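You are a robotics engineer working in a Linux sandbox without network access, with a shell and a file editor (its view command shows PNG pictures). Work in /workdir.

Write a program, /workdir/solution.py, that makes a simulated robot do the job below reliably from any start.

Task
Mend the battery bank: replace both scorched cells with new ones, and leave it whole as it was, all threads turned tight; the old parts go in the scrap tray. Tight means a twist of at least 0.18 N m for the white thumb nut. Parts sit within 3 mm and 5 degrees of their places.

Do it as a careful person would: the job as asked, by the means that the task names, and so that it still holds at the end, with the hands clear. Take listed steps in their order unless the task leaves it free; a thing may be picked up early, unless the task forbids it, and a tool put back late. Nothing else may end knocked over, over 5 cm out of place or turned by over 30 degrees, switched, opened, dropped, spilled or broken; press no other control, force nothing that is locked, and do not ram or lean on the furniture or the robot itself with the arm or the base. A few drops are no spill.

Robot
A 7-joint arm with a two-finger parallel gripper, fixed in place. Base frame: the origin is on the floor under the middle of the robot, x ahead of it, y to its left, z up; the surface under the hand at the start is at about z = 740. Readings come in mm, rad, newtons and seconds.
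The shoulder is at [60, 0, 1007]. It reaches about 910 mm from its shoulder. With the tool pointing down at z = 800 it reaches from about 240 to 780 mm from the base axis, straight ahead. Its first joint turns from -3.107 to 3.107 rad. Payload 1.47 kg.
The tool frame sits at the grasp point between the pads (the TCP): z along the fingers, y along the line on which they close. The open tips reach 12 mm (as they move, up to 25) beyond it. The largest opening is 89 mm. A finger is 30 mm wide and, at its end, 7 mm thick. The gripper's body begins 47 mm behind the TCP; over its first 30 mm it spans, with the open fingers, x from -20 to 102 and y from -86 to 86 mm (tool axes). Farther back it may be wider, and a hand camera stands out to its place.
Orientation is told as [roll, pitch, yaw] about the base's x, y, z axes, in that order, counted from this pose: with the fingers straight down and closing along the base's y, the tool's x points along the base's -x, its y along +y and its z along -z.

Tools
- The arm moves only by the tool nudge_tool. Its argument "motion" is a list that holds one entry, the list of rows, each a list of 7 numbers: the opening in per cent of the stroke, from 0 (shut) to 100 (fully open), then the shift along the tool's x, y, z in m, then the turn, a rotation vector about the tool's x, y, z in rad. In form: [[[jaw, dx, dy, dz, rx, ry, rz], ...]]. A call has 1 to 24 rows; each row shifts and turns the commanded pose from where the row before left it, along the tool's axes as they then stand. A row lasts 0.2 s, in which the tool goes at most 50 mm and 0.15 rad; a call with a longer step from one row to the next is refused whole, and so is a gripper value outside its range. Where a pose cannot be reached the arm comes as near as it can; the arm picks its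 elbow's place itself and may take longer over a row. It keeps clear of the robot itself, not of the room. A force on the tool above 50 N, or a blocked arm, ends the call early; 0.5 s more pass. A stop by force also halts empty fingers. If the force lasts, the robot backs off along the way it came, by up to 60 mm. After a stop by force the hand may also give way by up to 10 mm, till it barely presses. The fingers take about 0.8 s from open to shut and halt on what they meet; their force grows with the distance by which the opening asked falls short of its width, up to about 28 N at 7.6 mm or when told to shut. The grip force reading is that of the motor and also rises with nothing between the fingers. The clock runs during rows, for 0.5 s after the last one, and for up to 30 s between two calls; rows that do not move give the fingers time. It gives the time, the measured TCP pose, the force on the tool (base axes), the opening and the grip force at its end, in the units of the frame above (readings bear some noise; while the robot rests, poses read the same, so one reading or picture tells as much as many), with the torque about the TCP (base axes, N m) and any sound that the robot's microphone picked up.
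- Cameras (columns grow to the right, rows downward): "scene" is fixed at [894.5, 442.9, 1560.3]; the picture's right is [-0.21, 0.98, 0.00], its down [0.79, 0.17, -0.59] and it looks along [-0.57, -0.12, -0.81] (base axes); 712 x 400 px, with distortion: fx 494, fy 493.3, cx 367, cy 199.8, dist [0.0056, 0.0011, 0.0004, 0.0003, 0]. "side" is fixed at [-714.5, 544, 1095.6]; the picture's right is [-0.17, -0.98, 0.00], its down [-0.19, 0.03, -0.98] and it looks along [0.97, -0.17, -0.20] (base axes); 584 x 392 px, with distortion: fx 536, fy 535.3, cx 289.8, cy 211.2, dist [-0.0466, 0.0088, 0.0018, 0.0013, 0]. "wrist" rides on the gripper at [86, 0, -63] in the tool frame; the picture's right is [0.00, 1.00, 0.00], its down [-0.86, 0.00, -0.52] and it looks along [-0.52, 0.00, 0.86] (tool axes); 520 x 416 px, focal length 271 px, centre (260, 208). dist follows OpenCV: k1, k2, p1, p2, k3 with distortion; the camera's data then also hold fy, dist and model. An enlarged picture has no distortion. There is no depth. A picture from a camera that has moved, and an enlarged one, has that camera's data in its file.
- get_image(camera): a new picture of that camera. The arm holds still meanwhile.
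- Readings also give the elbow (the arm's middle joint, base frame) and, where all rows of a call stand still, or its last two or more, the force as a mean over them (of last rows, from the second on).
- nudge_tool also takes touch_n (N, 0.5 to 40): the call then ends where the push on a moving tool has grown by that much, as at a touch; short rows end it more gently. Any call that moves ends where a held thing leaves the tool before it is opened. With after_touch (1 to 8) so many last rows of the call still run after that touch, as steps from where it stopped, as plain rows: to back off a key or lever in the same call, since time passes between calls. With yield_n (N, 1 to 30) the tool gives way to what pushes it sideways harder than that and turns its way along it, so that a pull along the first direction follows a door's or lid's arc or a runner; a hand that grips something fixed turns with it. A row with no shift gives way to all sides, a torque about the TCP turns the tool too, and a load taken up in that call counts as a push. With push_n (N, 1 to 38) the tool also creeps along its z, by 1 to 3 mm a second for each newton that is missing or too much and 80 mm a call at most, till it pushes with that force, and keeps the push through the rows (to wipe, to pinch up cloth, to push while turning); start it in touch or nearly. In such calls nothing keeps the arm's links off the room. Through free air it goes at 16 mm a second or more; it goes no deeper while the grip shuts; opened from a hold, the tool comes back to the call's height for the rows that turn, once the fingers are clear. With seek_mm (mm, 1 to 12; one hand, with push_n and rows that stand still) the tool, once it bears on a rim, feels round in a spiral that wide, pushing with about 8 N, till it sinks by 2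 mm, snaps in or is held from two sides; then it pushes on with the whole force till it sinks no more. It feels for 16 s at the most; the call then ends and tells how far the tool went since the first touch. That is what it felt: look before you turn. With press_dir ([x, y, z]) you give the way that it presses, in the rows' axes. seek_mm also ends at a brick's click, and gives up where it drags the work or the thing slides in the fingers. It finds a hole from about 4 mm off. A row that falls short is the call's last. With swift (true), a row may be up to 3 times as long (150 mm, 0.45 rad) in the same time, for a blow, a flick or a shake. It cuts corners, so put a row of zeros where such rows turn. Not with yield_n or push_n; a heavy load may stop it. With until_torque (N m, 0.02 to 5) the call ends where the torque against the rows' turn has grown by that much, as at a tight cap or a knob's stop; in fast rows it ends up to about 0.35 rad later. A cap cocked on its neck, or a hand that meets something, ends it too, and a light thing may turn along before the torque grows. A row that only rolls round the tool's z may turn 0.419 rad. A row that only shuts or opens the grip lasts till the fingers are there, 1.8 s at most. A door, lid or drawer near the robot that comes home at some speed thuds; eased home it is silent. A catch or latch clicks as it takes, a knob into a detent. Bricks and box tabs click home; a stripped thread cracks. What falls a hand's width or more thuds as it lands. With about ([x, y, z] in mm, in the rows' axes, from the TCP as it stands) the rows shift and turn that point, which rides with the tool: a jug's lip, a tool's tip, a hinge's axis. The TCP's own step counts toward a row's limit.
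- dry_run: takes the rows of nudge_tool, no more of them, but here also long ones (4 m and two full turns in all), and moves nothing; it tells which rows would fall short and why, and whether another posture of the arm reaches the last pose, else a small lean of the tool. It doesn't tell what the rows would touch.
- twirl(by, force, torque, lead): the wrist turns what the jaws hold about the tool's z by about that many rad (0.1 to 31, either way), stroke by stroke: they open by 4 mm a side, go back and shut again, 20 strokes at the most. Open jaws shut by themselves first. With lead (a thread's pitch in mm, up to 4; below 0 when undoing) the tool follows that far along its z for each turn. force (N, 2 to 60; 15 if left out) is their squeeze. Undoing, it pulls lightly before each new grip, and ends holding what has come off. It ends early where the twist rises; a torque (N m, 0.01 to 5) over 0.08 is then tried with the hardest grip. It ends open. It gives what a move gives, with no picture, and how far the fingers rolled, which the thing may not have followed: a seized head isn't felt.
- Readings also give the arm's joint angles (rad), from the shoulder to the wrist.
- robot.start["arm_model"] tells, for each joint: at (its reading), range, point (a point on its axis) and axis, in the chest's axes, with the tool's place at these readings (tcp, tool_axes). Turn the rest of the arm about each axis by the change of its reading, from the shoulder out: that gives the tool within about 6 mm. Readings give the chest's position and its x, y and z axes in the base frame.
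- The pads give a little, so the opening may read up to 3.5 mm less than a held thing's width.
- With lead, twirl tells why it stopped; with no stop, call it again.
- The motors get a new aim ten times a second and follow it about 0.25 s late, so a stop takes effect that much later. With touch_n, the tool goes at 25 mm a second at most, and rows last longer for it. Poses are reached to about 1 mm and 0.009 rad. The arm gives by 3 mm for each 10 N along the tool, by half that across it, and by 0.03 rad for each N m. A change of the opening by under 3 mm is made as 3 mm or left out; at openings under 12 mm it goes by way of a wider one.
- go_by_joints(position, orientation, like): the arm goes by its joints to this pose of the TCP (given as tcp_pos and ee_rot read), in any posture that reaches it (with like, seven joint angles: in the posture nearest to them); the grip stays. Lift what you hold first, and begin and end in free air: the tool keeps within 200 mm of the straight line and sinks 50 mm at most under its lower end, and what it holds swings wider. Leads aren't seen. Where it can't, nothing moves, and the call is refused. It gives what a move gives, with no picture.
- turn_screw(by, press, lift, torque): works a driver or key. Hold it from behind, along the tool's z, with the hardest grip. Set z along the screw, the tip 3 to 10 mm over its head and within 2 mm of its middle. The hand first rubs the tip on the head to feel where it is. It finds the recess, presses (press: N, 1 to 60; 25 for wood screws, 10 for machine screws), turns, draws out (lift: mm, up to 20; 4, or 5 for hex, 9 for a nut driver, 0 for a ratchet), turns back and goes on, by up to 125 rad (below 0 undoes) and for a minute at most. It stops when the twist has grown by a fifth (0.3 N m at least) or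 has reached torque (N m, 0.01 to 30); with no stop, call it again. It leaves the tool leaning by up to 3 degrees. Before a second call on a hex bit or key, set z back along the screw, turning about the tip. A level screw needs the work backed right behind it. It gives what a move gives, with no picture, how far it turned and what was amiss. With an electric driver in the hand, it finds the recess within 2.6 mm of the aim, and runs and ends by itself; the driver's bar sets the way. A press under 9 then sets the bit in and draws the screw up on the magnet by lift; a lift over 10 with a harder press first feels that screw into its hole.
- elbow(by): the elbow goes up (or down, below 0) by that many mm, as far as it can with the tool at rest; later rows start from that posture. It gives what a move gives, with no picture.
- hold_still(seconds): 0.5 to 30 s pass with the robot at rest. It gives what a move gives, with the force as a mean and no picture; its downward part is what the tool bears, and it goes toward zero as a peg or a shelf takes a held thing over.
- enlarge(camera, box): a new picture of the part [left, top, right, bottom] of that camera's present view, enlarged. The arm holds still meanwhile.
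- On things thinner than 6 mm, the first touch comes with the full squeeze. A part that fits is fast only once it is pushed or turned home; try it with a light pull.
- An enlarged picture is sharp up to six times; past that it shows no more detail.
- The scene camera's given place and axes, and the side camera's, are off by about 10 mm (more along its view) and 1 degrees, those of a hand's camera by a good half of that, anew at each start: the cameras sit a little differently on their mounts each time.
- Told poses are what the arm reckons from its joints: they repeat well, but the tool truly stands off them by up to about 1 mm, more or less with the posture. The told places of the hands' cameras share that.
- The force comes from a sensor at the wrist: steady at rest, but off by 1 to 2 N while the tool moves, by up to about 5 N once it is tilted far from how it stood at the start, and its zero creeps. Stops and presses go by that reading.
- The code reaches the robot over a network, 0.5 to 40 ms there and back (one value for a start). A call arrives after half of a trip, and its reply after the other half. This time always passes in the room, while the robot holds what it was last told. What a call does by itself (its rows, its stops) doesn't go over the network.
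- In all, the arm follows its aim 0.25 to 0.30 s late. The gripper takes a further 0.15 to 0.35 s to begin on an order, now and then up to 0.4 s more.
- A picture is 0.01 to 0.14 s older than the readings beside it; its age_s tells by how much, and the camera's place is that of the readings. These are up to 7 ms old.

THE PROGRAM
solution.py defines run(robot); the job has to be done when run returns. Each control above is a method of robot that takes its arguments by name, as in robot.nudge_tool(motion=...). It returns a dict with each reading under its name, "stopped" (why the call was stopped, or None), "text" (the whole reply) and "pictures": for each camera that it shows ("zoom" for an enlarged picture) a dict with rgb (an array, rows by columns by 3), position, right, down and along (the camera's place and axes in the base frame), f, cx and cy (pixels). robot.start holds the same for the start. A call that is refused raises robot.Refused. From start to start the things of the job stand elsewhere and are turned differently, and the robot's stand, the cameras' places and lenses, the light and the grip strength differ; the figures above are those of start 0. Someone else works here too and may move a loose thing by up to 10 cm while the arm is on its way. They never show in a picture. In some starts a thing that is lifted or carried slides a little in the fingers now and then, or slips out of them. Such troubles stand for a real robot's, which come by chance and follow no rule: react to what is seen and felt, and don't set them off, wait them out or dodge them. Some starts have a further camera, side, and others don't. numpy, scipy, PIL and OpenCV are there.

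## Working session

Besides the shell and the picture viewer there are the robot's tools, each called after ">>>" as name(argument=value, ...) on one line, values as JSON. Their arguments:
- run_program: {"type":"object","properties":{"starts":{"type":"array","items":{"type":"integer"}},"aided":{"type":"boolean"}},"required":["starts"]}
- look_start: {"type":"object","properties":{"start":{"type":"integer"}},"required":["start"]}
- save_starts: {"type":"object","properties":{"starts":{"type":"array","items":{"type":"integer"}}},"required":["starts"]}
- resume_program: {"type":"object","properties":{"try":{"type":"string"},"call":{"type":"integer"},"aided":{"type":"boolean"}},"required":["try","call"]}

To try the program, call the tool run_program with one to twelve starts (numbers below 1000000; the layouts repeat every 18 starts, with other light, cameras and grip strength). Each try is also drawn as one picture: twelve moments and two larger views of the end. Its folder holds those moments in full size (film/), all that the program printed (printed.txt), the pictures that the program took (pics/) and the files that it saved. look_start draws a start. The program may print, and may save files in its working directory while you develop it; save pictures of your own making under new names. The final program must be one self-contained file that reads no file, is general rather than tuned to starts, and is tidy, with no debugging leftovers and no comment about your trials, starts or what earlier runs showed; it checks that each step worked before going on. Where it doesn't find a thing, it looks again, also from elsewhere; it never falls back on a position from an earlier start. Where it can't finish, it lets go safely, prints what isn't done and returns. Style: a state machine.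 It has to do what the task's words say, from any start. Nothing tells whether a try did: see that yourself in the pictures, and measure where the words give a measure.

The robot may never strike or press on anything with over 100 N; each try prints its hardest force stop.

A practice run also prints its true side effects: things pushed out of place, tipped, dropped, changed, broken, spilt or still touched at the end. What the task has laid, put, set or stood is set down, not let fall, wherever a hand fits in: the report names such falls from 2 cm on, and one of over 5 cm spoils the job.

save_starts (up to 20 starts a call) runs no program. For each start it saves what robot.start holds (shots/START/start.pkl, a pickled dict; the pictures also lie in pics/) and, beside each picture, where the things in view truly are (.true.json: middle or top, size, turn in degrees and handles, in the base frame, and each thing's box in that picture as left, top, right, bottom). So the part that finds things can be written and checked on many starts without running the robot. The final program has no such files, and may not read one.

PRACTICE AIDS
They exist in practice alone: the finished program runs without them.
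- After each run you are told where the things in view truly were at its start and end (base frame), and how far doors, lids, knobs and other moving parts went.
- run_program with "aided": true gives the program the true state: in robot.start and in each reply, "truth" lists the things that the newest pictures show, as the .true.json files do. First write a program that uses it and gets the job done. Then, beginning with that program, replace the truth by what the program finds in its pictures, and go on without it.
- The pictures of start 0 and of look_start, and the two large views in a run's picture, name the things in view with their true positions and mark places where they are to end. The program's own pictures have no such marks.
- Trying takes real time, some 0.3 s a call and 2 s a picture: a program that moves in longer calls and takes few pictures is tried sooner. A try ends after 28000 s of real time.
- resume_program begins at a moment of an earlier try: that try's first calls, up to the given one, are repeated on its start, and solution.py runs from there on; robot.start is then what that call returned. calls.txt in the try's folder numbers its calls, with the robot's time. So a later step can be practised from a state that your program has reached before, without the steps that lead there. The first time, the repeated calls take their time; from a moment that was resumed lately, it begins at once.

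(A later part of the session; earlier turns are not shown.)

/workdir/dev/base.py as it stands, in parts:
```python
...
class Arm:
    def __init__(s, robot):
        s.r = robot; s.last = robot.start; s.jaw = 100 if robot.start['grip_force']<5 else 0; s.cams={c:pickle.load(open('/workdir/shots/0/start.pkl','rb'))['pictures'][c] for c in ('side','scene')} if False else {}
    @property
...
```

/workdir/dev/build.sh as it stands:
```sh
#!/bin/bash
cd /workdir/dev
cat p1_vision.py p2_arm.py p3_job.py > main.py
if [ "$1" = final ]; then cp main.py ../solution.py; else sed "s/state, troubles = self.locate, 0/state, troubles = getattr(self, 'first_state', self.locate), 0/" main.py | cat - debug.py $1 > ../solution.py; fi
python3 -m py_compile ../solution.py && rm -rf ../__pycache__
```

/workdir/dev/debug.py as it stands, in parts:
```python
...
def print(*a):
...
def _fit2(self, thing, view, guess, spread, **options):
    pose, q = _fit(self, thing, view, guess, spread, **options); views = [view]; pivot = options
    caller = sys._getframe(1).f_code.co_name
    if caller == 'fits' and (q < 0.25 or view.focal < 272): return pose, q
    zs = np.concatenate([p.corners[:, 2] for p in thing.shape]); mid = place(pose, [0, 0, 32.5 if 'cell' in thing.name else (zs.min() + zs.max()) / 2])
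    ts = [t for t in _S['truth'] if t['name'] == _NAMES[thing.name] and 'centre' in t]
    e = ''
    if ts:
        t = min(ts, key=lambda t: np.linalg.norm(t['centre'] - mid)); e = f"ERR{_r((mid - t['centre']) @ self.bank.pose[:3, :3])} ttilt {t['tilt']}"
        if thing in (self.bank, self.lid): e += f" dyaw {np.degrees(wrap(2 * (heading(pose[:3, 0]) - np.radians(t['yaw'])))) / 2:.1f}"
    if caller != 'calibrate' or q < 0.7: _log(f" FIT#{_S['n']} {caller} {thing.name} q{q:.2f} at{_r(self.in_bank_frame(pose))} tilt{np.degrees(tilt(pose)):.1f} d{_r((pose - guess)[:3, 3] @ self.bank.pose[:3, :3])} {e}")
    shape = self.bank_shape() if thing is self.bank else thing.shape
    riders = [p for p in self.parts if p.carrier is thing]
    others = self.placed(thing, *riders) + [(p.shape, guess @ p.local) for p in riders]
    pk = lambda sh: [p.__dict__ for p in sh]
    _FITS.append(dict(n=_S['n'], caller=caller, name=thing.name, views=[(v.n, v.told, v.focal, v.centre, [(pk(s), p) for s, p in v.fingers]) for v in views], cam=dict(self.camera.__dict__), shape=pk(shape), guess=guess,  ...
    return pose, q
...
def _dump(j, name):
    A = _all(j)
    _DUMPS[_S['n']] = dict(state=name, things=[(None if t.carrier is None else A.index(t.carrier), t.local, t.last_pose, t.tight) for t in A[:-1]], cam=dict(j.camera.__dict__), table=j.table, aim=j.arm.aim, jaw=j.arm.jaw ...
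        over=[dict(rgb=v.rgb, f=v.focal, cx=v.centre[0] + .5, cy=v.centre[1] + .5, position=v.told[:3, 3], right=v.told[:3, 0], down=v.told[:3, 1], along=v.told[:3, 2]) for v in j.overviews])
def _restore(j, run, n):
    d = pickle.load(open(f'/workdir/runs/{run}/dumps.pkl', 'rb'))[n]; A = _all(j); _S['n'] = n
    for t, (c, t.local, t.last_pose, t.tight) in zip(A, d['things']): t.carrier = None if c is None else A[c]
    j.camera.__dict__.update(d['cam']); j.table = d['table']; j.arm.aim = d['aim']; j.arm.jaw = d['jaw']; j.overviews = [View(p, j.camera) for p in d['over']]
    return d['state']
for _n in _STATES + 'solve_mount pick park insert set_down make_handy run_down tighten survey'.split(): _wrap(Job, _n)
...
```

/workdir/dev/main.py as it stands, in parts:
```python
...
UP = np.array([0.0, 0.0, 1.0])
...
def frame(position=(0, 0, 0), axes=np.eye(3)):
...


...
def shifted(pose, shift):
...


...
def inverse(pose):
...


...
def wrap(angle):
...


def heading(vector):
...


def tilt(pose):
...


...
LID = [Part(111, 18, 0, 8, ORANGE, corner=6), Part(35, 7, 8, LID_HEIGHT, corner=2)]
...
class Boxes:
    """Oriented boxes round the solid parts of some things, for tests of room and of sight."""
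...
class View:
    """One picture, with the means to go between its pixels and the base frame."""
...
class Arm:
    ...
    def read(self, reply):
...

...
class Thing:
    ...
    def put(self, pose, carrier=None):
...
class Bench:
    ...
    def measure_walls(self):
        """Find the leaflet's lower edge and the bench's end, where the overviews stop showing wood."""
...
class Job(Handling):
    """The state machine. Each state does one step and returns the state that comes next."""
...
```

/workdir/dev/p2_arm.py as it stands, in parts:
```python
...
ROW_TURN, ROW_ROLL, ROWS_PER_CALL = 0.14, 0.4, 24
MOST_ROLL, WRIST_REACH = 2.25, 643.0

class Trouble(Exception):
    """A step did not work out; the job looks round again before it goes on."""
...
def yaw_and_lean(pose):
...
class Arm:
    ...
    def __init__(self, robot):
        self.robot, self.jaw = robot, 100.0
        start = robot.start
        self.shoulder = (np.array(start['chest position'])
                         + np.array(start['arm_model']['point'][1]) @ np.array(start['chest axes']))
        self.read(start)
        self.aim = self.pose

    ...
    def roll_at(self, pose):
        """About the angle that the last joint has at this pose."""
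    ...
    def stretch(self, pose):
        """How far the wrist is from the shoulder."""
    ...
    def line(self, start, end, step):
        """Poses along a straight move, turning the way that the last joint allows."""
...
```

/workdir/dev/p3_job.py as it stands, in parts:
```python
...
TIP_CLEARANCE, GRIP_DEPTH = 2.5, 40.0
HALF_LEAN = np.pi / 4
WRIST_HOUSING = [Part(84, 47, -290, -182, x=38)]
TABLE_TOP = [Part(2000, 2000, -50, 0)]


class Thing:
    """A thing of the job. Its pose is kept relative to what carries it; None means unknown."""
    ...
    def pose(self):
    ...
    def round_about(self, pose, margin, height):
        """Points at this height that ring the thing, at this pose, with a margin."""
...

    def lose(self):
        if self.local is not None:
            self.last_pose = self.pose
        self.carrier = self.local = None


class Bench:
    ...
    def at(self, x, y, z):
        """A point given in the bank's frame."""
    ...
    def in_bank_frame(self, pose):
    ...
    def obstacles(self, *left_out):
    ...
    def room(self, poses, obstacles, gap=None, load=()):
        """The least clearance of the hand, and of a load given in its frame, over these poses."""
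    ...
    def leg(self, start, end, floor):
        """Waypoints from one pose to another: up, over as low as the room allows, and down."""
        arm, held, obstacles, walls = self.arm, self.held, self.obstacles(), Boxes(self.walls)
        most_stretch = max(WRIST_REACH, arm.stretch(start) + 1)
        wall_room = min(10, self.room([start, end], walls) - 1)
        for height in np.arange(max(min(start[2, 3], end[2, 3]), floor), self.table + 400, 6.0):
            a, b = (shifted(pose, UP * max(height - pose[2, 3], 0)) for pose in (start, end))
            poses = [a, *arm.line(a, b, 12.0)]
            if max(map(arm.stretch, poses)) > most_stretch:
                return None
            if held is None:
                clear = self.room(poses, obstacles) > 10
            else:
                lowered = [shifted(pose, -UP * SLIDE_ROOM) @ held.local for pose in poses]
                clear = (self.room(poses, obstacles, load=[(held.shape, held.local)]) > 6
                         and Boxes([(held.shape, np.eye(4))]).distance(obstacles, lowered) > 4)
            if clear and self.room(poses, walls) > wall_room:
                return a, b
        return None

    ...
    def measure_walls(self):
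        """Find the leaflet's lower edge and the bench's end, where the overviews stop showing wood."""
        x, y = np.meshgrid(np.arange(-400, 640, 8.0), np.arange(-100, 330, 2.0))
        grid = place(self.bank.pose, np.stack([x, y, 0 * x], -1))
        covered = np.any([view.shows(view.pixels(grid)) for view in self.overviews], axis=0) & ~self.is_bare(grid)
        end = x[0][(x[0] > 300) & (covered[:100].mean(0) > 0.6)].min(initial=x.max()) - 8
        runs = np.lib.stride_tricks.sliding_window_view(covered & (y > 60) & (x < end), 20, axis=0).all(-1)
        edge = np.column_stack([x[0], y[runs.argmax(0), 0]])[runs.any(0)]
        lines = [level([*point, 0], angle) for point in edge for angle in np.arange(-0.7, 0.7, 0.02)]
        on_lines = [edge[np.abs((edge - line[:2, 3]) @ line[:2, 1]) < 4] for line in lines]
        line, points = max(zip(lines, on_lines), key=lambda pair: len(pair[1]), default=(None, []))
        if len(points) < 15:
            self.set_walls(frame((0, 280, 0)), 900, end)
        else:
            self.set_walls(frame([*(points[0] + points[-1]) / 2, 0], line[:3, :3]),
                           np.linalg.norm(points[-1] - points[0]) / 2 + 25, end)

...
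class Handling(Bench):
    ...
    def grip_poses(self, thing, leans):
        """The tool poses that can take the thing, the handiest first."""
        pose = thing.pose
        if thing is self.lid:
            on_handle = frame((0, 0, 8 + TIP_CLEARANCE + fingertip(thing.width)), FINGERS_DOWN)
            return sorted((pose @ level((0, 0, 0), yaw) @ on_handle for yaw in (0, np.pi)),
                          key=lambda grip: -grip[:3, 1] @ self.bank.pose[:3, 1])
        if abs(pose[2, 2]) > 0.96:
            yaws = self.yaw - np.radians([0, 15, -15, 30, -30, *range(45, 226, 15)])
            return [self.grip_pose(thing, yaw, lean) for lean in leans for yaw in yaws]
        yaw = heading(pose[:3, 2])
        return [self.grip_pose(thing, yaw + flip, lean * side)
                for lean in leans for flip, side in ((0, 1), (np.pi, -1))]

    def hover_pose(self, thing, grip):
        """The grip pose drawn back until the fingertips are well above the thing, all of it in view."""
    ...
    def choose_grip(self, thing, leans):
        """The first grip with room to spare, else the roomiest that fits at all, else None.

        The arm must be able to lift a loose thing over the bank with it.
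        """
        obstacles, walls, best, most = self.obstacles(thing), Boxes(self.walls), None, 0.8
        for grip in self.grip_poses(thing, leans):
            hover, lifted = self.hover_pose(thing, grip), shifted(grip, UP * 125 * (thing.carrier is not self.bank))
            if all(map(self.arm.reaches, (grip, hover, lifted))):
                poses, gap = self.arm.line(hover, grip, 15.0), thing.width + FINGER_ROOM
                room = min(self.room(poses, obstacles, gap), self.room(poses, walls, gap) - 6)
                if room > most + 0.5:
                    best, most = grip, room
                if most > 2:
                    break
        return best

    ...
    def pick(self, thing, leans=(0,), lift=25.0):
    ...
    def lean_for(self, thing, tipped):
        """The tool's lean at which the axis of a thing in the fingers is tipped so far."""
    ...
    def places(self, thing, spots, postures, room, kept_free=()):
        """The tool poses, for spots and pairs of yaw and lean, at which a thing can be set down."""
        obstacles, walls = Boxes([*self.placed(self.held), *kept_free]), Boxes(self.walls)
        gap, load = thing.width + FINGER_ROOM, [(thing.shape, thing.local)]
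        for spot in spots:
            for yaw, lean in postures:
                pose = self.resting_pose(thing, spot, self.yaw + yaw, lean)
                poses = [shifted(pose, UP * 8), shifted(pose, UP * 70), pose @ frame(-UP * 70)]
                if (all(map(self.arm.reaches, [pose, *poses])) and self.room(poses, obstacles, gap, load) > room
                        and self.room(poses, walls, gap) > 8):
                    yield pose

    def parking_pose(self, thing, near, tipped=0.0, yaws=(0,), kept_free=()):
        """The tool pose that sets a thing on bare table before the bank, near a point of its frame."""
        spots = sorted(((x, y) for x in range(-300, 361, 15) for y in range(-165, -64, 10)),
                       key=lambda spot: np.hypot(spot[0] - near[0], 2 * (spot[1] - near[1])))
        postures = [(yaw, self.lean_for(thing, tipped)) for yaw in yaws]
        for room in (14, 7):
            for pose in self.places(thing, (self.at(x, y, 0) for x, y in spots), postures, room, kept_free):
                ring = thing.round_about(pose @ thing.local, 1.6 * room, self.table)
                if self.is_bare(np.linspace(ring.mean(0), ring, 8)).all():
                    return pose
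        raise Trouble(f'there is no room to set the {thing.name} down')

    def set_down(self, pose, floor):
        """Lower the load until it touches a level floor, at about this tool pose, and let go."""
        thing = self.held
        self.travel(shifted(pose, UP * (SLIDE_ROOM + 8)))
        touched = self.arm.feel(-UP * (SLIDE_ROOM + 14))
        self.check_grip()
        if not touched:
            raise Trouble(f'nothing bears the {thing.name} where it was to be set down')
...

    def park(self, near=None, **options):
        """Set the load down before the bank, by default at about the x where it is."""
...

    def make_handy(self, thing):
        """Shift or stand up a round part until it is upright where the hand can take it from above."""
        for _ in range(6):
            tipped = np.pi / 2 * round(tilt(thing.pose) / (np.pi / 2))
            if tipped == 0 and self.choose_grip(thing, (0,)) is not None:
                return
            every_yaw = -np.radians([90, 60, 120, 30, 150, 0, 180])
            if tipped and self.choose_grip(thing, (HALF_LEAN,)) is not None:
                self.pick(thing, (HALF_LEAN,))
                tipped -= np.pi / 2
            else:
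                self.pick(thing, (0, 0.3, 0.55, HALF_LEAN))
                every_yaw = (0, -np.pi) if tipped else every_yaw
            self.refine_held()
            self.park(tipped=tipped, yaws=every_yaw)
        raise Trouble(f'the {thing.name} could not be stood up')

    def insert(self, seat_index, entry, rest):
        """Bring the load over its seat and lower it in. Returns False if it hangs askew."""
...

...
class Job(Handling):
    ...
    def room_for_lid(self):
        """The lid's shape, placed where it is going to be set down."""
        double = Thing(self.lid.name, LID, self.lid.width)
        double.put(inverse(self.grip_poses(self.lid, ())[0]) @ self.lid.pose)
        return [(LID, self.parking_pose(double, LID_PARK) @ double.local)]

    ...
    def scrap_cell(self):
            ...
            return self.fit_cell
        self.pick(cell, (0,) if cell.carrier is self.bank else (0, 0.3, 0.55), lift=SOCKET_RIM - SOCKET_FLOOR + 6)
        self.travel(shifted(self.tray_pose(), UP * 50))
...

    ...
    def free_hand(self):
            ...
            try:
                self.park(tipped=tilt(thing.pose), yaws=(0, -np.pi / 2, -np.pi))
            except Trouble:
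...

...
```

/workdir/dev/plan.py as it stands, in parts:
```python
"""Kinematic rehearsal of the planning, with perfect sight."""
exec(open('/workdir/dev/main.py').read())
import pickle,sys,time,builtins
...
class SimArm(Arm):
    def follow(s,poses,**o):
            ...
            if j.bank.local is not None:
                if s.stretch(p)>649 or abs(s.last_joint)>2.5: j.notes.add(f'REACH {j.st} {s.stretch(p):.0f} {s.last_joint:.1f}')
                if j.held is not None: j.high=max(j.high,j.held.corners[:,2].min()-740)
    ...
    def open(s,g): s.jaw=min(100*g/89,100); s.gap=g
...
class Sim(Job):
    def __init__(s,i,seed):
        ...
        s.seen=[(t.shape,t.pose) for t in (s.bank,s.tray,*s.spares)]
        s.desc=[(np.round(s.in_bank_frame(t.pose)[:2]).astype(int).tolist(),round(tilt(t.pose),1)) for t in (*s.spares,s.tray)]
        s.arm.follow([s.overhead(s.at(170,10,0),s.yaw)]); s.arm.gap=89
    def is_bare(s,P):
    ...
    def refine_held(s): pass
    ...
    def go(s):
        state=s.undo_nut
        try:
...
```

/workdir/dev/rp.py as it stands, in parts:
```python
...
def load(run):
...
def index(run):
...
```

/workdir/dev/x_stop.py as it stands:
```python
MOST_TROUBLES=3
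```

```bash
cd /workdir/dev; sed -i 's/round(tilt(t.pose),1))/round(float(tilt(t.pose)),1))/' plan.py; (python3 plan.py 1,2,5,6 > /tmp/a.txt 2>&1 &  python3 plan.py 3,4,7,8 > /tmp/b.txt 2>&1; wait); cat /tmp/a.txt /tmp/b.txt | cut -c1-220; cat > t9.py <<'E'
exec(open('/workdir/dev/main.py').read())
import pickle,time
class R: pass
for s in (1,4,5,6,7,8,9,10,11,12,14,16):
    D=pickle.load(open(f'/workdir/runs/021_start{s}/dumps.pkl','rb')); d=[d for d in D.values() if d['state']=='undo_nut'][0]
    r=R(); r.start=pickle.load(open(f'/workdir/runs/021_start{s}/start.pkl','rb')); j=Job(r)
    j.camera.__dict__.update(d['cam']); j.overviews=[View(p,j.camera) for p in d['over'][:2]]; j.bank.put(d['things'][0][1])
    t=time.time(); j.measure_walls(); w=inverse(j.bank.pose)@j.walls[0][1]
    print(s,w[:2,3].round(),round(heading(w[:3,0]),2),j.walls[0][0][0].half[0].round(),j.walls[1][0][0].middle[0]-50,'%.1fs'%(time.time()-t))
E
python3 t9.py
```

```text
2 0 ok [([170, 103], 1.6), ([315, -35], 0.0), ([-220, -1], 0.0)] ['n0.0', 'n0.8', 'n0.0'] ['REACH fit_cell 652 0.6'] high140 2s
2 1 FAIL fit_cell: the hand cannot get at the new cell [([197, 82], 1.6), ([-42, 85], 0.0), ([-219, 0], 0.0)] ['n0.0'] [] high134 1s
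2 2 FAIL fit_cell: the new cell could not be stood up [([113, 104], 1.6), ([251, 118], 0.0), ([-220, -1], 0.0)] ['n0.0', 'n0.0', 'n0.0', 'n0.0', 'n0.0', 'n0.0'] [] high134 2s
2 5 FAIL fit_cell: the new cell could not be stood up [([254, 163], 0.0), ([204, 134], 1.6), ([-229, 62], 0.0)] ['n0.3', 'n0.0', 'n0.0', 'n0.0', 'n0.0', 'n0.0'] [] high134 2s
2 6 FAIL fit_cell: the new cell could not be stood up [([322, 31], 0.0), ([267, -128], 1.6), ([-220, -1], 0.0)] ['n0.0', 'n0.0', 'n0.0', 'n0.0', 'n0.0', 'n0.0'] [] high134 2s
2 7 FAIL fit_cell: the new cell could not be stood up [([116, -112], 1.6), ([243, -103], 0.0), ([-220, 1], 0.0)] ['n0.0', 'n0.0', 'n0.0', 'n0.0', 'n0.0', 'n0.0'] [] high134 3s
2 9 FAIL fit_cell: the new cell could not be stood up [([237, -139], 0.0), ([265, 121], 1.6), ([-220, 0], 0.0)] ['n0.0', 'n0.0', 'n0.0', 'n0.0', 'n0.0', 'n0.0', 'n0.0'] [] high134 2s
2 10 FAIL fit_cell: the hand cannot get at the new cell [([60, 69], 1.6), ([165, -64], 0.0), ([-219, 0], 0.0)] ['n0.0'] [] high134 1s
2 13 FAIL fit_cell: the hand cannot get at the new cell [([321, 89], 1.6), ([54, -98], 0.0), ([-220, 0], 0.0)] ['n0.0'] [] high134 1s
2 14 FAIL fit_cell: the hand cannot get at the new cell [([151, -19], 1.6), ([301, 14], 0.0), ([-220, -1], 0.0)] [] [] high134 1s
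2 16 FAIL fit_cell: the new cell could not be stood up [([-47, -160], 0.0), ([268, -85], 1.6), ([-220, -1], 0.0)] ['n0.0', 'n0.0', 'n0.0', 'n0.0', 'n0.0', 'n0.0', 'n0.0'] [] high134 2s
6 0 FAIL fit_cell: the new cell could not be stood up [([240, 70], 1.6), ([315, -35], 0.0), ([-201, 53], 0.0)] ['n0.0', 'n0.0', 'n0.0', 'n0.0', 'n0.0', 'n0.0', 'n0.0'] [] high134 2s
6 1 FAIL fit_cell: the new cell could not be stood up [([189, 75], 1.6), ([-42, 85], 0.0), ([-216, 42], 0.0)] ['n0.0', 'n0.0', 'n0.0', 'n0.0', 'n0.0', 'n0.0', 'n0.0'] [] high134 2s
6 2 FAIL fit_cell: the hand cannot get at the new cell [([-15, 81], 1.6), ([251, 118], 0.0), ([-220, -1], 0.0)] [] [] high134 1s
6 4 FAIL fit_cell: the hand cannot get at the new cell [([371, -22], 1.6), ([310, 37], 0.0), ([-286, 56], 0.0)] [] [] high134 1s
6 5 FAIL fit_cell: the hand cannot get at the new cell [([272, 100], 1.6), ([163, 123], 0.0), ([-219, 0], 0.0)] [] [] high134 1s
6 8 FAIL fit_cell: the hand cannot get at the new cell [([121, 160], 1.6), ([132, -69], 0.0), ([-220, -1], 0.0)] ['n0.0'] [] high134 1s
6 13 FAIL fit_cell: the new cell could not be stood up [([299, 45], 1.6), ([54, -98], 0.0), ([-220, 0], 0.0)] ['n0.0', 'n0.0', 'n0.0', 'n0.0', 'n0.0', 'n0.0', 'n0.0'] [] high134 2s
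6 17 FAIL fit_cell: the hand cannot get at the new cell [([246, -67], 0.0), ([-82, 96], 1.6), ([-274, 66], 0.0)] ['n0.0'] [] high134 1s
4 0 ok [([151, 50], 0.0), ([381, -8], 1.6), ([-220, -1], 0.0)] ['n0.0', 'n0.8', 'n0.0'] ['REACH fit_cell 650 -1.0'] high140 2s
4 2 FAIL fit_cell: the new cell could not be stood up [([37, 88], 0.0), ([273, 152], 1.6), ([-220, -1], 0.0)] ['n0.0', 'n0.0', 'n0.0', 'n0.0', 'n0.0', 'n0.0', 'n0.0'] [] high134 2s
4 3 FAIL fit_cell: the hand cannot get at the new cell [([62, -102], 0.0), ([76, 91], 1.6), ([-220, 0], 0.0)] ['n0.0'] [] high134 1s
4 10 ok [([204, 58], 1.6), ([165, -64], 0.0), ([-219, 0], 0.0)] ['n0.0', 'n0.8', 'n0.0'] ['REACH fit_cell 649 0.3', 'REACH fit_cell 659 0.3'] high140 2s
4 11 ok [([251, -102], 1.6), ([156, 79], 0.0), ([-219, 0], 0.0)] ['n0.0', 'n0.8', 'n0.0', 'n0.0'] ['REACH fit_cell 651 -1.1', 'REACH fit_cell 659 -1.0'] high140 2s
4 12 ok [([99, -160], 0.0), ([24, 124], 1.6), ([-221, 0], 0.0)] ['n0.0', 'n0.3', 'n0.8', 'n0.0'] ['REACH fit_cell 654 0.4', 'REACH fit_cell 655 0.5'] high140 3s
4 13 FAIL fit_cell: the new cell could not be stood up [([277, 60], 1.6), ([54, -98], 0.0), ([-220, 0], 0.0)] ['n0.0', 'n0.0', 'n0.0', 'n0.0', 'n0.0', 'n0.0', 'n0.0'] [] high134 2s
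4 16 FAIL fit_cell: the hand cannot get at the new cell [([-47, -160], 0.0), ([401, -84], 1.6), ([-220, -1], 0.0)] ['n0.0'] [] high134 1s
8 0 ok [([190, 105], 1.6), ([315, -35], 0.0), ([-277, -81], 0.0)] ['n0.0', 'n0.8', 'n0.0'] ['REACH fit_cell 652 0.6'] high140 2s
8 1 FAIL fit_cell: the new cell could not be stood up [([186, 69], 1.6), ([-42, 85], 0.0), ([-259, 83], 0.0)] ['n0.0', 'n0.0', 'n0.0', 'n0.0', 'n0.0', 'n0.0', 'n0.0'] [] high134 2s
8 2 FAIL fit_cell: the hand cannot get at the new cell [([41, 126], 1.6), ([251, 118], 0.0), ([-220, -1], 0.0)] [] [] high134 1s
8 5 FAIL fit_cell: the hand cannot get at the new cell [([226, 213], 1.6), ([163, 123], 0.0), ([-306, 26], 0.0)] ['n0.3', 'n0.0'] [] high134 1s
8 6 FAIL fit_cell: the new cell could not be stood up [([316, -29], 1.6), ([226, -47], 0.0), ([-266, -38], 0.0)] ['n0.0', 'n0.0', 'n0.0', 'n0.0', 'n0.0', 'n0.0', 'n0.0'] [] high134 1s
8 7 FAIL fit_cell: the new cell could not be stood up [([62, -157], 0.0), ([334, -121], 1.6), ([-220, 1], 0.0)] ['n0.0', 'n0.0', 'n0.0', 'n0.0', 'n0.0', 'n0.0', 'n0.0'] [] high134 1s
8 11 ok [([153, -81], 1.6), ([156, 79], 0.0), ([-219, 0], 0.0)] ['n0.0', 'n0.8', 'n0.0', 'n0.0'] ['REACH fit_cell 651 -0.6', 'REACH fit_cell 658 -0.5'] high140 3s
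8 13 FAIL fit_cell: the hand cannot get at the new cell [([246, 110], 1.6), ([54, -98], 0.0), ([-220, 0], 0.0)] ['n0.0'] [] high134 1s
8 14 FAIL fit_cell: the hand cannot get at the new cell [([205, 63], 1.6), ([301, 14], 0.0), ([-265, 83], 0.0)] ['n0.3', 'n0.0'] [] high134 2s
8 15 ok [([-24, -146], 0.0), ([248, 111], 1.6), ([-220, 0], 0.0)] ['n0.0', 'n0.0', 'n0.8', 'n0.0'] ['REACH fit_cell 658 0.3'] high140 2s
8 17 FAIL fit_cell: the hand cannot get at the new cell [([246, -67], 0.0), ([-5, 159], 1.6), ([-220, 0], 0.0)] ['n0.0'] [] high134 1s
1 [-52. 167.] 0.0 237.0 496.0 0.1s
4 [ 32. 177.] -0.04 185.0 488.0 0.1s
5 [-124.  194.] 0.14 231.0 496.0 0.1s
6 [-76. 137.] -0.16 231.0 488.0 0.1s
7 [ 48. 159.] -0.04 233.0 496.0 0.1s
8 [-72. 237.] -0.1 234.0 496.0 0.1s
9 [-20. 153.] 0.32 231.0 496.0 0.1s
10 [-24. 162.] -0.08 234.0 496.0 0.1s
11 [-120.  195.] 0.14 235.0 496.0 0.1s
12 [-32. 168.] -0.14 235.0 496.0 0.1s
14 [ 60. 134.] -0.22 234.0 488.0 0.1s
16 [ 12. 122.] 0.08 230.0 496.0 0.1s
```

```bash
cd /workdir/dev; cat > t10.py <<'E'
exec(open('/workdir/dev/plan.py').read().split("if __name__")[0])
for seed,i in [tuple(map(int,a.split(':'))) for a in sys.argv[1:]]:
    j=Sim(i,seed); r=j.go(); t=[t for t in j.spares if tilt(t.pose)>1][0]
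    print(seed,i,r,j.in_bank_frame(t.pose).round(),'d',round(np.degrees(wrap(heading(t.pose[:3,2])-j.yaw))))
    for g in j.grip_poses(t,(0,.3,.55,HALF_LEAN)):
        h=j.hover_pose(t,g); P=j.arm.line(h,g,15.)
        print('   lean%.1f q7 %.1f'%(np.linalg.norm(yaw_and_lean(g)[1]),j.arm.roll_at(g)),[round(j.arm.stretch(p)) for p in (g,h,shifted(g,UP*125))],'room %.1f walls %.1f'%(j.room(P,j.obstacles(t),32),j.room(P,Boxes(j.walls),32)))
E
python3 t10.py 2:1 2:7 6:4 2:10
```

```text
2 1 FAIL fit_cell: the hand cannot get at the new cell [197.  82.   9.] d 56
   lean0.0 q7 -2.9 [643, 645, 656] room 3.1 walls 27.4
   lean0.0 q7 0.2 [643, 645, 656] room 3.1 walls 30.3
   lean0.3 q7 -2.9 [721, 736, 735] room 2.9 walls 5.2
   lean0.3 q7 0.2 [721, 736, 735] room 2.9 walls 18.4
   lean0.6 q7 -2.9 [787, 814, 799] room 2.7 walls 5.2
   lean0.5 q7 0.2 [787, 814, 799] room 2.7 walls 5.2
   lean0.8 q7 -2.9 [847, 890, 855] room 2.5 walls -6.0
   lean0.8 q7 0.2 [847, 890, 855] room 1.4 walls -6.0
2 7 FAIL fit_cell: the new cell could not be stood up [ 118. -135.    9.] d 0
   lean0.0 q7 -1.9 [311, 315, 338] room 3.1 walls 226.7
   lean0.0 q7 1.3 [311, 315, 338] room 3.1 walls 226.7
   lean0.3 q7 -1.9 [339, 349, 364] room 2.9 walls 183.1
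   lean0.3 q7 1.3 [339, 349, 364] room 2.9 walls 180.7
   lean0.6 q7 -1.9 [372, 388, 390] room 2.7 walls 107.7
   lean0.6 q7 1.3 [372, 388, 390] room 2.7 walls 107.7
   lean0.8 q7 -1.9 [407, 435, 415] room -7.9 walls 43.8
   lean0.8 q7 1.3 [407, 435, 415] room -1.8 walls 43.8
6 4 FAIL fit_cell: the hand cannot get at the new cell [371. -22.   9.] d 41
   lean0.0 q7 3.5 [557, 560, 573] room 3.1 walls 17.2
   lean0.0 q7 0.4 [557, 560, 573] room 3.1 walls 2.9
   lean0.3 q7 3.5 [632, 648, 649] room 2.9 walls -41.0
   lean0.3 q7 0.4 [632, 648, 649] room 2.9 walls -41.0
   lean0.6 q7 3.5 [697, 723, 710] room 2.7 walls -97.1
   lean0.6 q7 0.4 [697, 723, 710] room 2.7 walls -97.1
   lean0.8 q7 3.5 [755, 796, 763] room 2.5 walls -138.6
   lean0.8 q7 0.4 [755, 796, 763] room 1.4 walls -138.6
2 10 FAIL fit_cell: the hand cannot get at the new cell [60. 69.  9.] d 51
   lean0.0 q7 -2.4 [574, 577, 589] room 3.1 walls 28.7
   lean0.0 q7 0.7 [574, 577, 589] room 3.1 walls 3.8
   lean0.3 q7 -2.4 [636, 650, 652] room 2.9 walls 3.5
   lean0.3 q7 0.7 [636, 650, 652] room 2.9 walls -22.8
   lean0.6 q7 -2.5 [691, 715, 704] room 2.7 walls -21.4
   lean0.6 q7 0.7 [691, 715, 704] room 2.7 walls -44.8
   lean0.8 q7 -2.5 [742, 779, 749] room 2.5 walls -69.4
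   lean0.8 q7 0.7 [742, 779, 749] room 1.4 walls -82.6
```

```bash
cd /workdir/dev; python3 - <<'E'
import pickle
s=pickle.load(open('/workdir/shots/0/start.pkl','rb')); print(s['arm_model']['range'])
s=open('p3_job.py').read()
def rep(a,b):
    global s
    assert s.count(a)==1,(s.count(a),a)
    s=s.replace(a,b)
def between(a,b,new):
    global s
    i=s.index(a); j=s.index(b,i)
    s=s[:i]+new+s[j:]
rep('''        edge = np.column_stack([x[0], y[runs.argmax(0), 0]])[runs.any(0)]
''','''        rows, columns = np.nonzero(runs[1:] & ~runs[:-1])
        edge = np.array(sorted(zip(x[0, columns], y[rows + 1, 0])))
''')
rep('''        """The tool poses that can take the thing, the handiest first."""''','''        """The tool poses that can take the thing, the handiest first.

        Over a lying thing, a lean above 0 brings the hand toward the thing's top end.
        """''')
rep('''room = min(self.room(poses, obstacles, gap), self.room(poses, walls, gap) - 6)''','''room = min(self.room(poses, obstacles, gap), self.room(poses, walls, gap) - 2)''')
between('    def parking_pose','    def set_down','''    def parking_pose(self, thing, near, tipped=0.0, yaws=(0,), kept_free=(), suits=lambda pose: True):
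        """The tool pose that sets a thing on bare table before the bank, near a point of its frame."""
        spots = sorted(((x, y) for x in range(-300, 361, 15) for y in range(-165, -64, 10)),
                       key=lambda spot: np.hypot(spot[0] - near[0], 2 * (spot[1] - near[1])))
        postures = [(yaw, self.lean_for(thing, tipped)) for yaw in yaws]
        for room in (14, 7):
            for pose in self.places(thing, (self.at(x, y, 0) for x, y in spots), postures, room, kept_free):
                ring = thing.round_about(pose @ thing.local, 1.6 * room, self.table)
                if self.is_bare(np.linspace(ring.mean(0), ring, 8)).all() and suits(pose @ thing.local):
                    return pose
        raise Trouble(f'there is no room to set the {thing.name} down')

''')
between('    def make_handy','    def insert','''    def make_handy(self, thing):
        """Shift or stand up a round part until it is upright where the hand can take it from above.

        A lying part is taken with the hand leant one way and set down with it leant the other.
        """
        for _ in range(6):
            tipped = np.pi / 2 * round(tilt(thing.pose) / (np.pi / 2))
            handy = self.choose_grip(thing, (HALF_LEAN,) if tipped else (0,)) is not None
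            if handy and not tipped:
                return
            self.pick(thing, (HALF_LEAN,) if handy else ANY_LEAN)
            self.refine_held()
            tipped -= np.pi / 2 * handy
            self.park(tipped=tipped, yaws=ANY_YAW, suits=lambda pose: self.choose_grip(
                thing.double(pose), (HALF_LEAN,) if tipped else (0,)) is not None)
        raise Trouble(f'the {thing.name} could not be stood up')

''')
rep('''    def lose(self):''','''    def double(self, pose):
        """A stand-in at another pose, to plan with."""
        other = Thing(self.name, self.shape, self.width)
        other.put(pose)
        return other

    def lose(self):''')
rep('''        double = Thing(self.lid.name, LID, self.lid.width)
        double.put(inverse(self.grip_poses(self.lid, ())[0]) @ self.lid.pose)
''','''        double = self.lid.double(inverse(self.grip_poses(self.lid, ())[0]) @ self.lid.pose)
''')
rep('''HALF_LEAN = np.pi / 4
''','''HALF_LEAN = np.pi / 4
ANY_LEAN = (0, 0.3, -0.3, 0.55, -0.55, HALF_LEAN, -HALF_LEAN)
ANY_YAW = np.radians([-90, -60, -120, -30, -150, 0, -180, 30, -210])
''')
rep('''(0,) if cell.carrier is self.bank else (0, 0.3, 0.55), lift''','''(0,) if cell.carrier is self.bank else ANY_LEAN, lift''')
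rep('''yaws=(0, -np.pi / 2, -np.pi))''','''yaws=ANY_YAW)''')
rep('''            poses = [a, *arm.line(a, b, 12.0)]
            if max(map(arm.stretch, poses)) > most_stretch:''','''            poses = [a, *arm.line(a, b, 12.0)]
            if max(map(arm.stretch, poses)) > most_stretch:''')
open('p3_job.py','w').write(s)
E
sed -i 's/MOST_ROLL, WRIST_REACH = 2.25/MOST_ROLL, WRIST_REACH = 2.55/' p2_arm.py; sed -i 's/abs(s.last_joint)>2.5:/abs(s.last_joint)>2.7:/' plan.py; ./build.sh x_stop.py;  (python3 plan.py 2,6 > /tmp/a.txt 2>&1 &  python3 plan.py 4,8 > /tmp/b.txt 2>&1; wait); cat /tmp/a.txt /tmp/b.txt | cut -c1-220
```

```text
[[-3.05433, 3.05433], [-2.02458, 2.05949], [-3.05433, 3.05433], [-0.05236, 3.15905], [-3.05433, 3.05433], [-1.65806, 3.10669], [-3.05433, 3.05433]]
2 6 ok [([322, 31], 0.0), ([267, -128], 1.6), ([-220, -1], 0.0)] ['n0.0', 'n0.8', 'n0.0', 'n0.0'] ['REACH fit_cell 654 -0.8'] high140 2s
2 16 ok [([-47, -160], 0.0), ([268, -85], 1.6), ([-220, -1], 0.0)] ['n0.0', 'n0.0', 'n0.8', 'n0.0'] ['REACH fit_cell 651 0.6'] high140 2s
6 5 FAIL fit_cell: the hand cannot get at the new cell [([272, 100], 1.6), ([163, 123], 0.0), ([-219, 0], 0.0)] [] [] high134 1s
6 8 FAIL fit_cell: the hand cannot get at the new cell [([121, 160], 1.6), ([132, -69], 0.0), ([-220, -1], 0.0)] ['n0.0'] [] high134 1s
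4 0 ok [([151, 50], 0.0), ([381, -8], 1.6), ([-220, -1], 0.0)] ['n0.0', 'n0.8', 'n0.0'] ['REACH fit_cell 650 -1.0'] high140 2s
4 3 FAIL fit_cell: the hand cannot get at the new cell [([62, -102], 0.0), ([76, 91], 1.6), ([-220, 0], 0.0)] ['n0.0'] [] high134 1s
4 10 ok [([204, 58], 1.6), ([165, -64], 0.0), ([-219, 0], 0.0)] ['n0.0', 'n0.8', 'n0.0'] ['REACH fit_cell 649 0.3', 'REACH fit_cell 659 0.3'] high140 2s
4 11 ok [([251, -102], 1.6), ([156, 79], 0.0), ([-219, 0], 0.0)] ['n0.0', 'n0.8', 'n0.0', 'n0.0'] ['REACH fit_cell 651 -1.1', 'REACH fit_cell 659 -1.0'] high140 2s
4 16 ok [([-47, -160], 0.0), ([401, -84], 1.6), ([-220, -1], 0.0)] ['n0.0', 'n0.3', 'n0.8', 'n0.0'] ['REACH fit_cell 650 -1.0'] high140 2s
8 0 ok [([190, 105], 1.6), ([315, -35], 0.0), ([-277, -81], 0.0)] ['n0.0', 'n0.8', 'n0.0'] ['REACH fit_cell 652 0.6'] high140 2s
8 5 FAIL fit_cell: the hand cannot get at the new cell [([226, 213], 1.6), ([163, 123], 0.0), ([-306, 26], 0.0)] ['n0.3', 'n0.0'] [] high134 1s
8 14 FAIL fit_cell: the hand cannot get at the new cell [([205, 63], 1.6), ([301, 14], 0.0), ([-265, 83], 0.0)] ['n0.3', 'n0.0'] [] high134 2s
8 15 ok [([-24, -146], 0.0), ([248, 111], 1.6), ([-220, 0], 0.0)] ['n0.0', 'n0.0', 'n0.8', 'n0.0'] ['REACH fit_cell 655 0.4'] high140 2s
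8 17 FAIL fit_cell: the hand cannot get at the new cell [([246, -67], 0.0), ([-5, 159], 1.6), ([-220, 0], 0.0)] ['n0.0'] [] high134 1s
```

```bash
cd /workdir/dev; sed -i "s/j.notes.add(f'REACH {j.st} /j.notes.add(f'REACH {[f.name for f in __import__(\"traceback\").extract_stack()][-5:-1]} /" plan.py; python3 plan.py 4,4 10,11 | cut -c1-330
```

```text
4 10 ok [([204, 58], 1.6), ([165, -64], 0.0), ([-219, 0], 0.0)] ['n0.0', 'n0.8', 'n0.0'] ["REACH ['park', 'set_down', 'let_go', 'move'] 649 0.3", "REACH ['park', 'set_down', 'let_go', 'move'] 659 0.3"] high140 2s
4 11 ok [([251, -102], 1.6), ([156, 79], 0.0), ([-219, 0], 0.0)] ['n0.0', 'n0.8', 'n0.0', 'n0.0'] ["REACH ['park', 'set_down', 'let_go', 'move'] 651 -1.1", "REACH ['park', 'set_down', 'let_go', 'move'] 659 -1.0"] high140 2s
4 10 ok [([204, 58], 1.6), ([165, -64], 0.0), ([-219, 0], 0.0)] ['n0.0', 'n0.8', 'n0.0'] ["REACH ['park', 'set_down', 'let_go', 'move'] 649 0.3", "REACH ['park', 'set_down', 'let_go', 'move'] 659 0.3"] high140 2s
4 11 ok [([251, -102], 1.6), ([156, 79], 0.0), ([-219, 0], 0.0)] ['n0.0', 'n0.8', 'n0.0', 'n0.0'] ["REACH ['park', 'set_down', 'let_go', 'move'] 651 -1.1", "REACH ['park', 'set_down', 'let_go', 'move'] 659 -1.0"] high140 2s
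```

```bash
cd /workdir/dev; python3 - <<'E'
s=open('p3_job.py').read()
a='''                poses = [shifted(pose, UP * 8), shifted(pose, UP * 70), pose @ frame(-UP * 70)]
'''
b='''                poses = [shifted(pose, UP * 8), shifted(pose, UP * 70),
                         self.hover_pose(thing.double(pose @ thing.local), pose)]
'''
assert a in s; open('p3_job.py','w').write(s.replace(a,b))
E
./build.sh x_stop.py;  (python3 plan.py 0,0,1,4 > /tmp/a.txt 2>&1 &  python3 plan.py 3,2,8 > /tmp/b.txt 2>&1; wait); cat /tmp/a.txt /tmp/b.txt | cut -c1-220; python3 t9.py | sed -n 2p; sed -i "s/if caller == 'fits' and (q < 0.25 or view.focal < 272): return pose, q/if caller == 'fit_at_rest': caller = sys._getframe(2).f_code.co_name\n    if caller in ('doubt', '<listcomp>') or caller == 'fits' and (q < 0.25 or view.focal < 272): return pose, q/" debug.py; sed -i "s/t.local, t.last_pose, t.tight) for t in A\[:-1\]\], cam/t.local, t.last_pose, t.tight) for t in A[:-1]], walls=[([p.__dict__ for p in sh], at) for sh, at in j.walls], cam/; s/    return d\['state'\]/    def mk(v): p = Part.__new__(Part); p.__dict__.update(v); return p\n    j.walls = [([mk(p) for p in sh], at) for sh, at in d['walls']]\n    return d['state']/" debug.py; ./build.sh x_stop.py; grep -n "walls" debug.py | cut -c1-80
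```

```text
4 3 FAIL fit_cell: the hand cannot get at the new cell [([62, -102], 0.0), ([76, 91], 1.6), ([-220, 0], 0.0)] ['n0.0'] [] high134 1s
8 5 FAIL fit_cell: the hand cannot get at the new cell [([226, 213], 1.6), ([163, 123], 0.0), ([-306, 26], 0.0)] ['n0.3', 'n0.0'] [] high134 1s
8 14 FAIL fit_cell: the hand cannot get at the new cell [([205, 63], 1.6), ([301, 14], 0.0), ([-265, 83], 0.0)] ['n0.3', 'n0.0'] [] high134 2s
8 17 FAIL fit_cell: the hand cannot get at the new cell [([246, -67], 0.0), ([-5, 159], 1.6), ([-220, 0], 0.0)] ['n0.0'] [] high134 1s
4 [-16. 180.] -0.04 233.0 488.0 0.1s
65:    _DUMPS[_S['n']] = dict(state=name, things=[(None if t.carrier is None els
72:    j.walls = [([mk(p) for p in sh], at) for sh, at in d['walls']]
```

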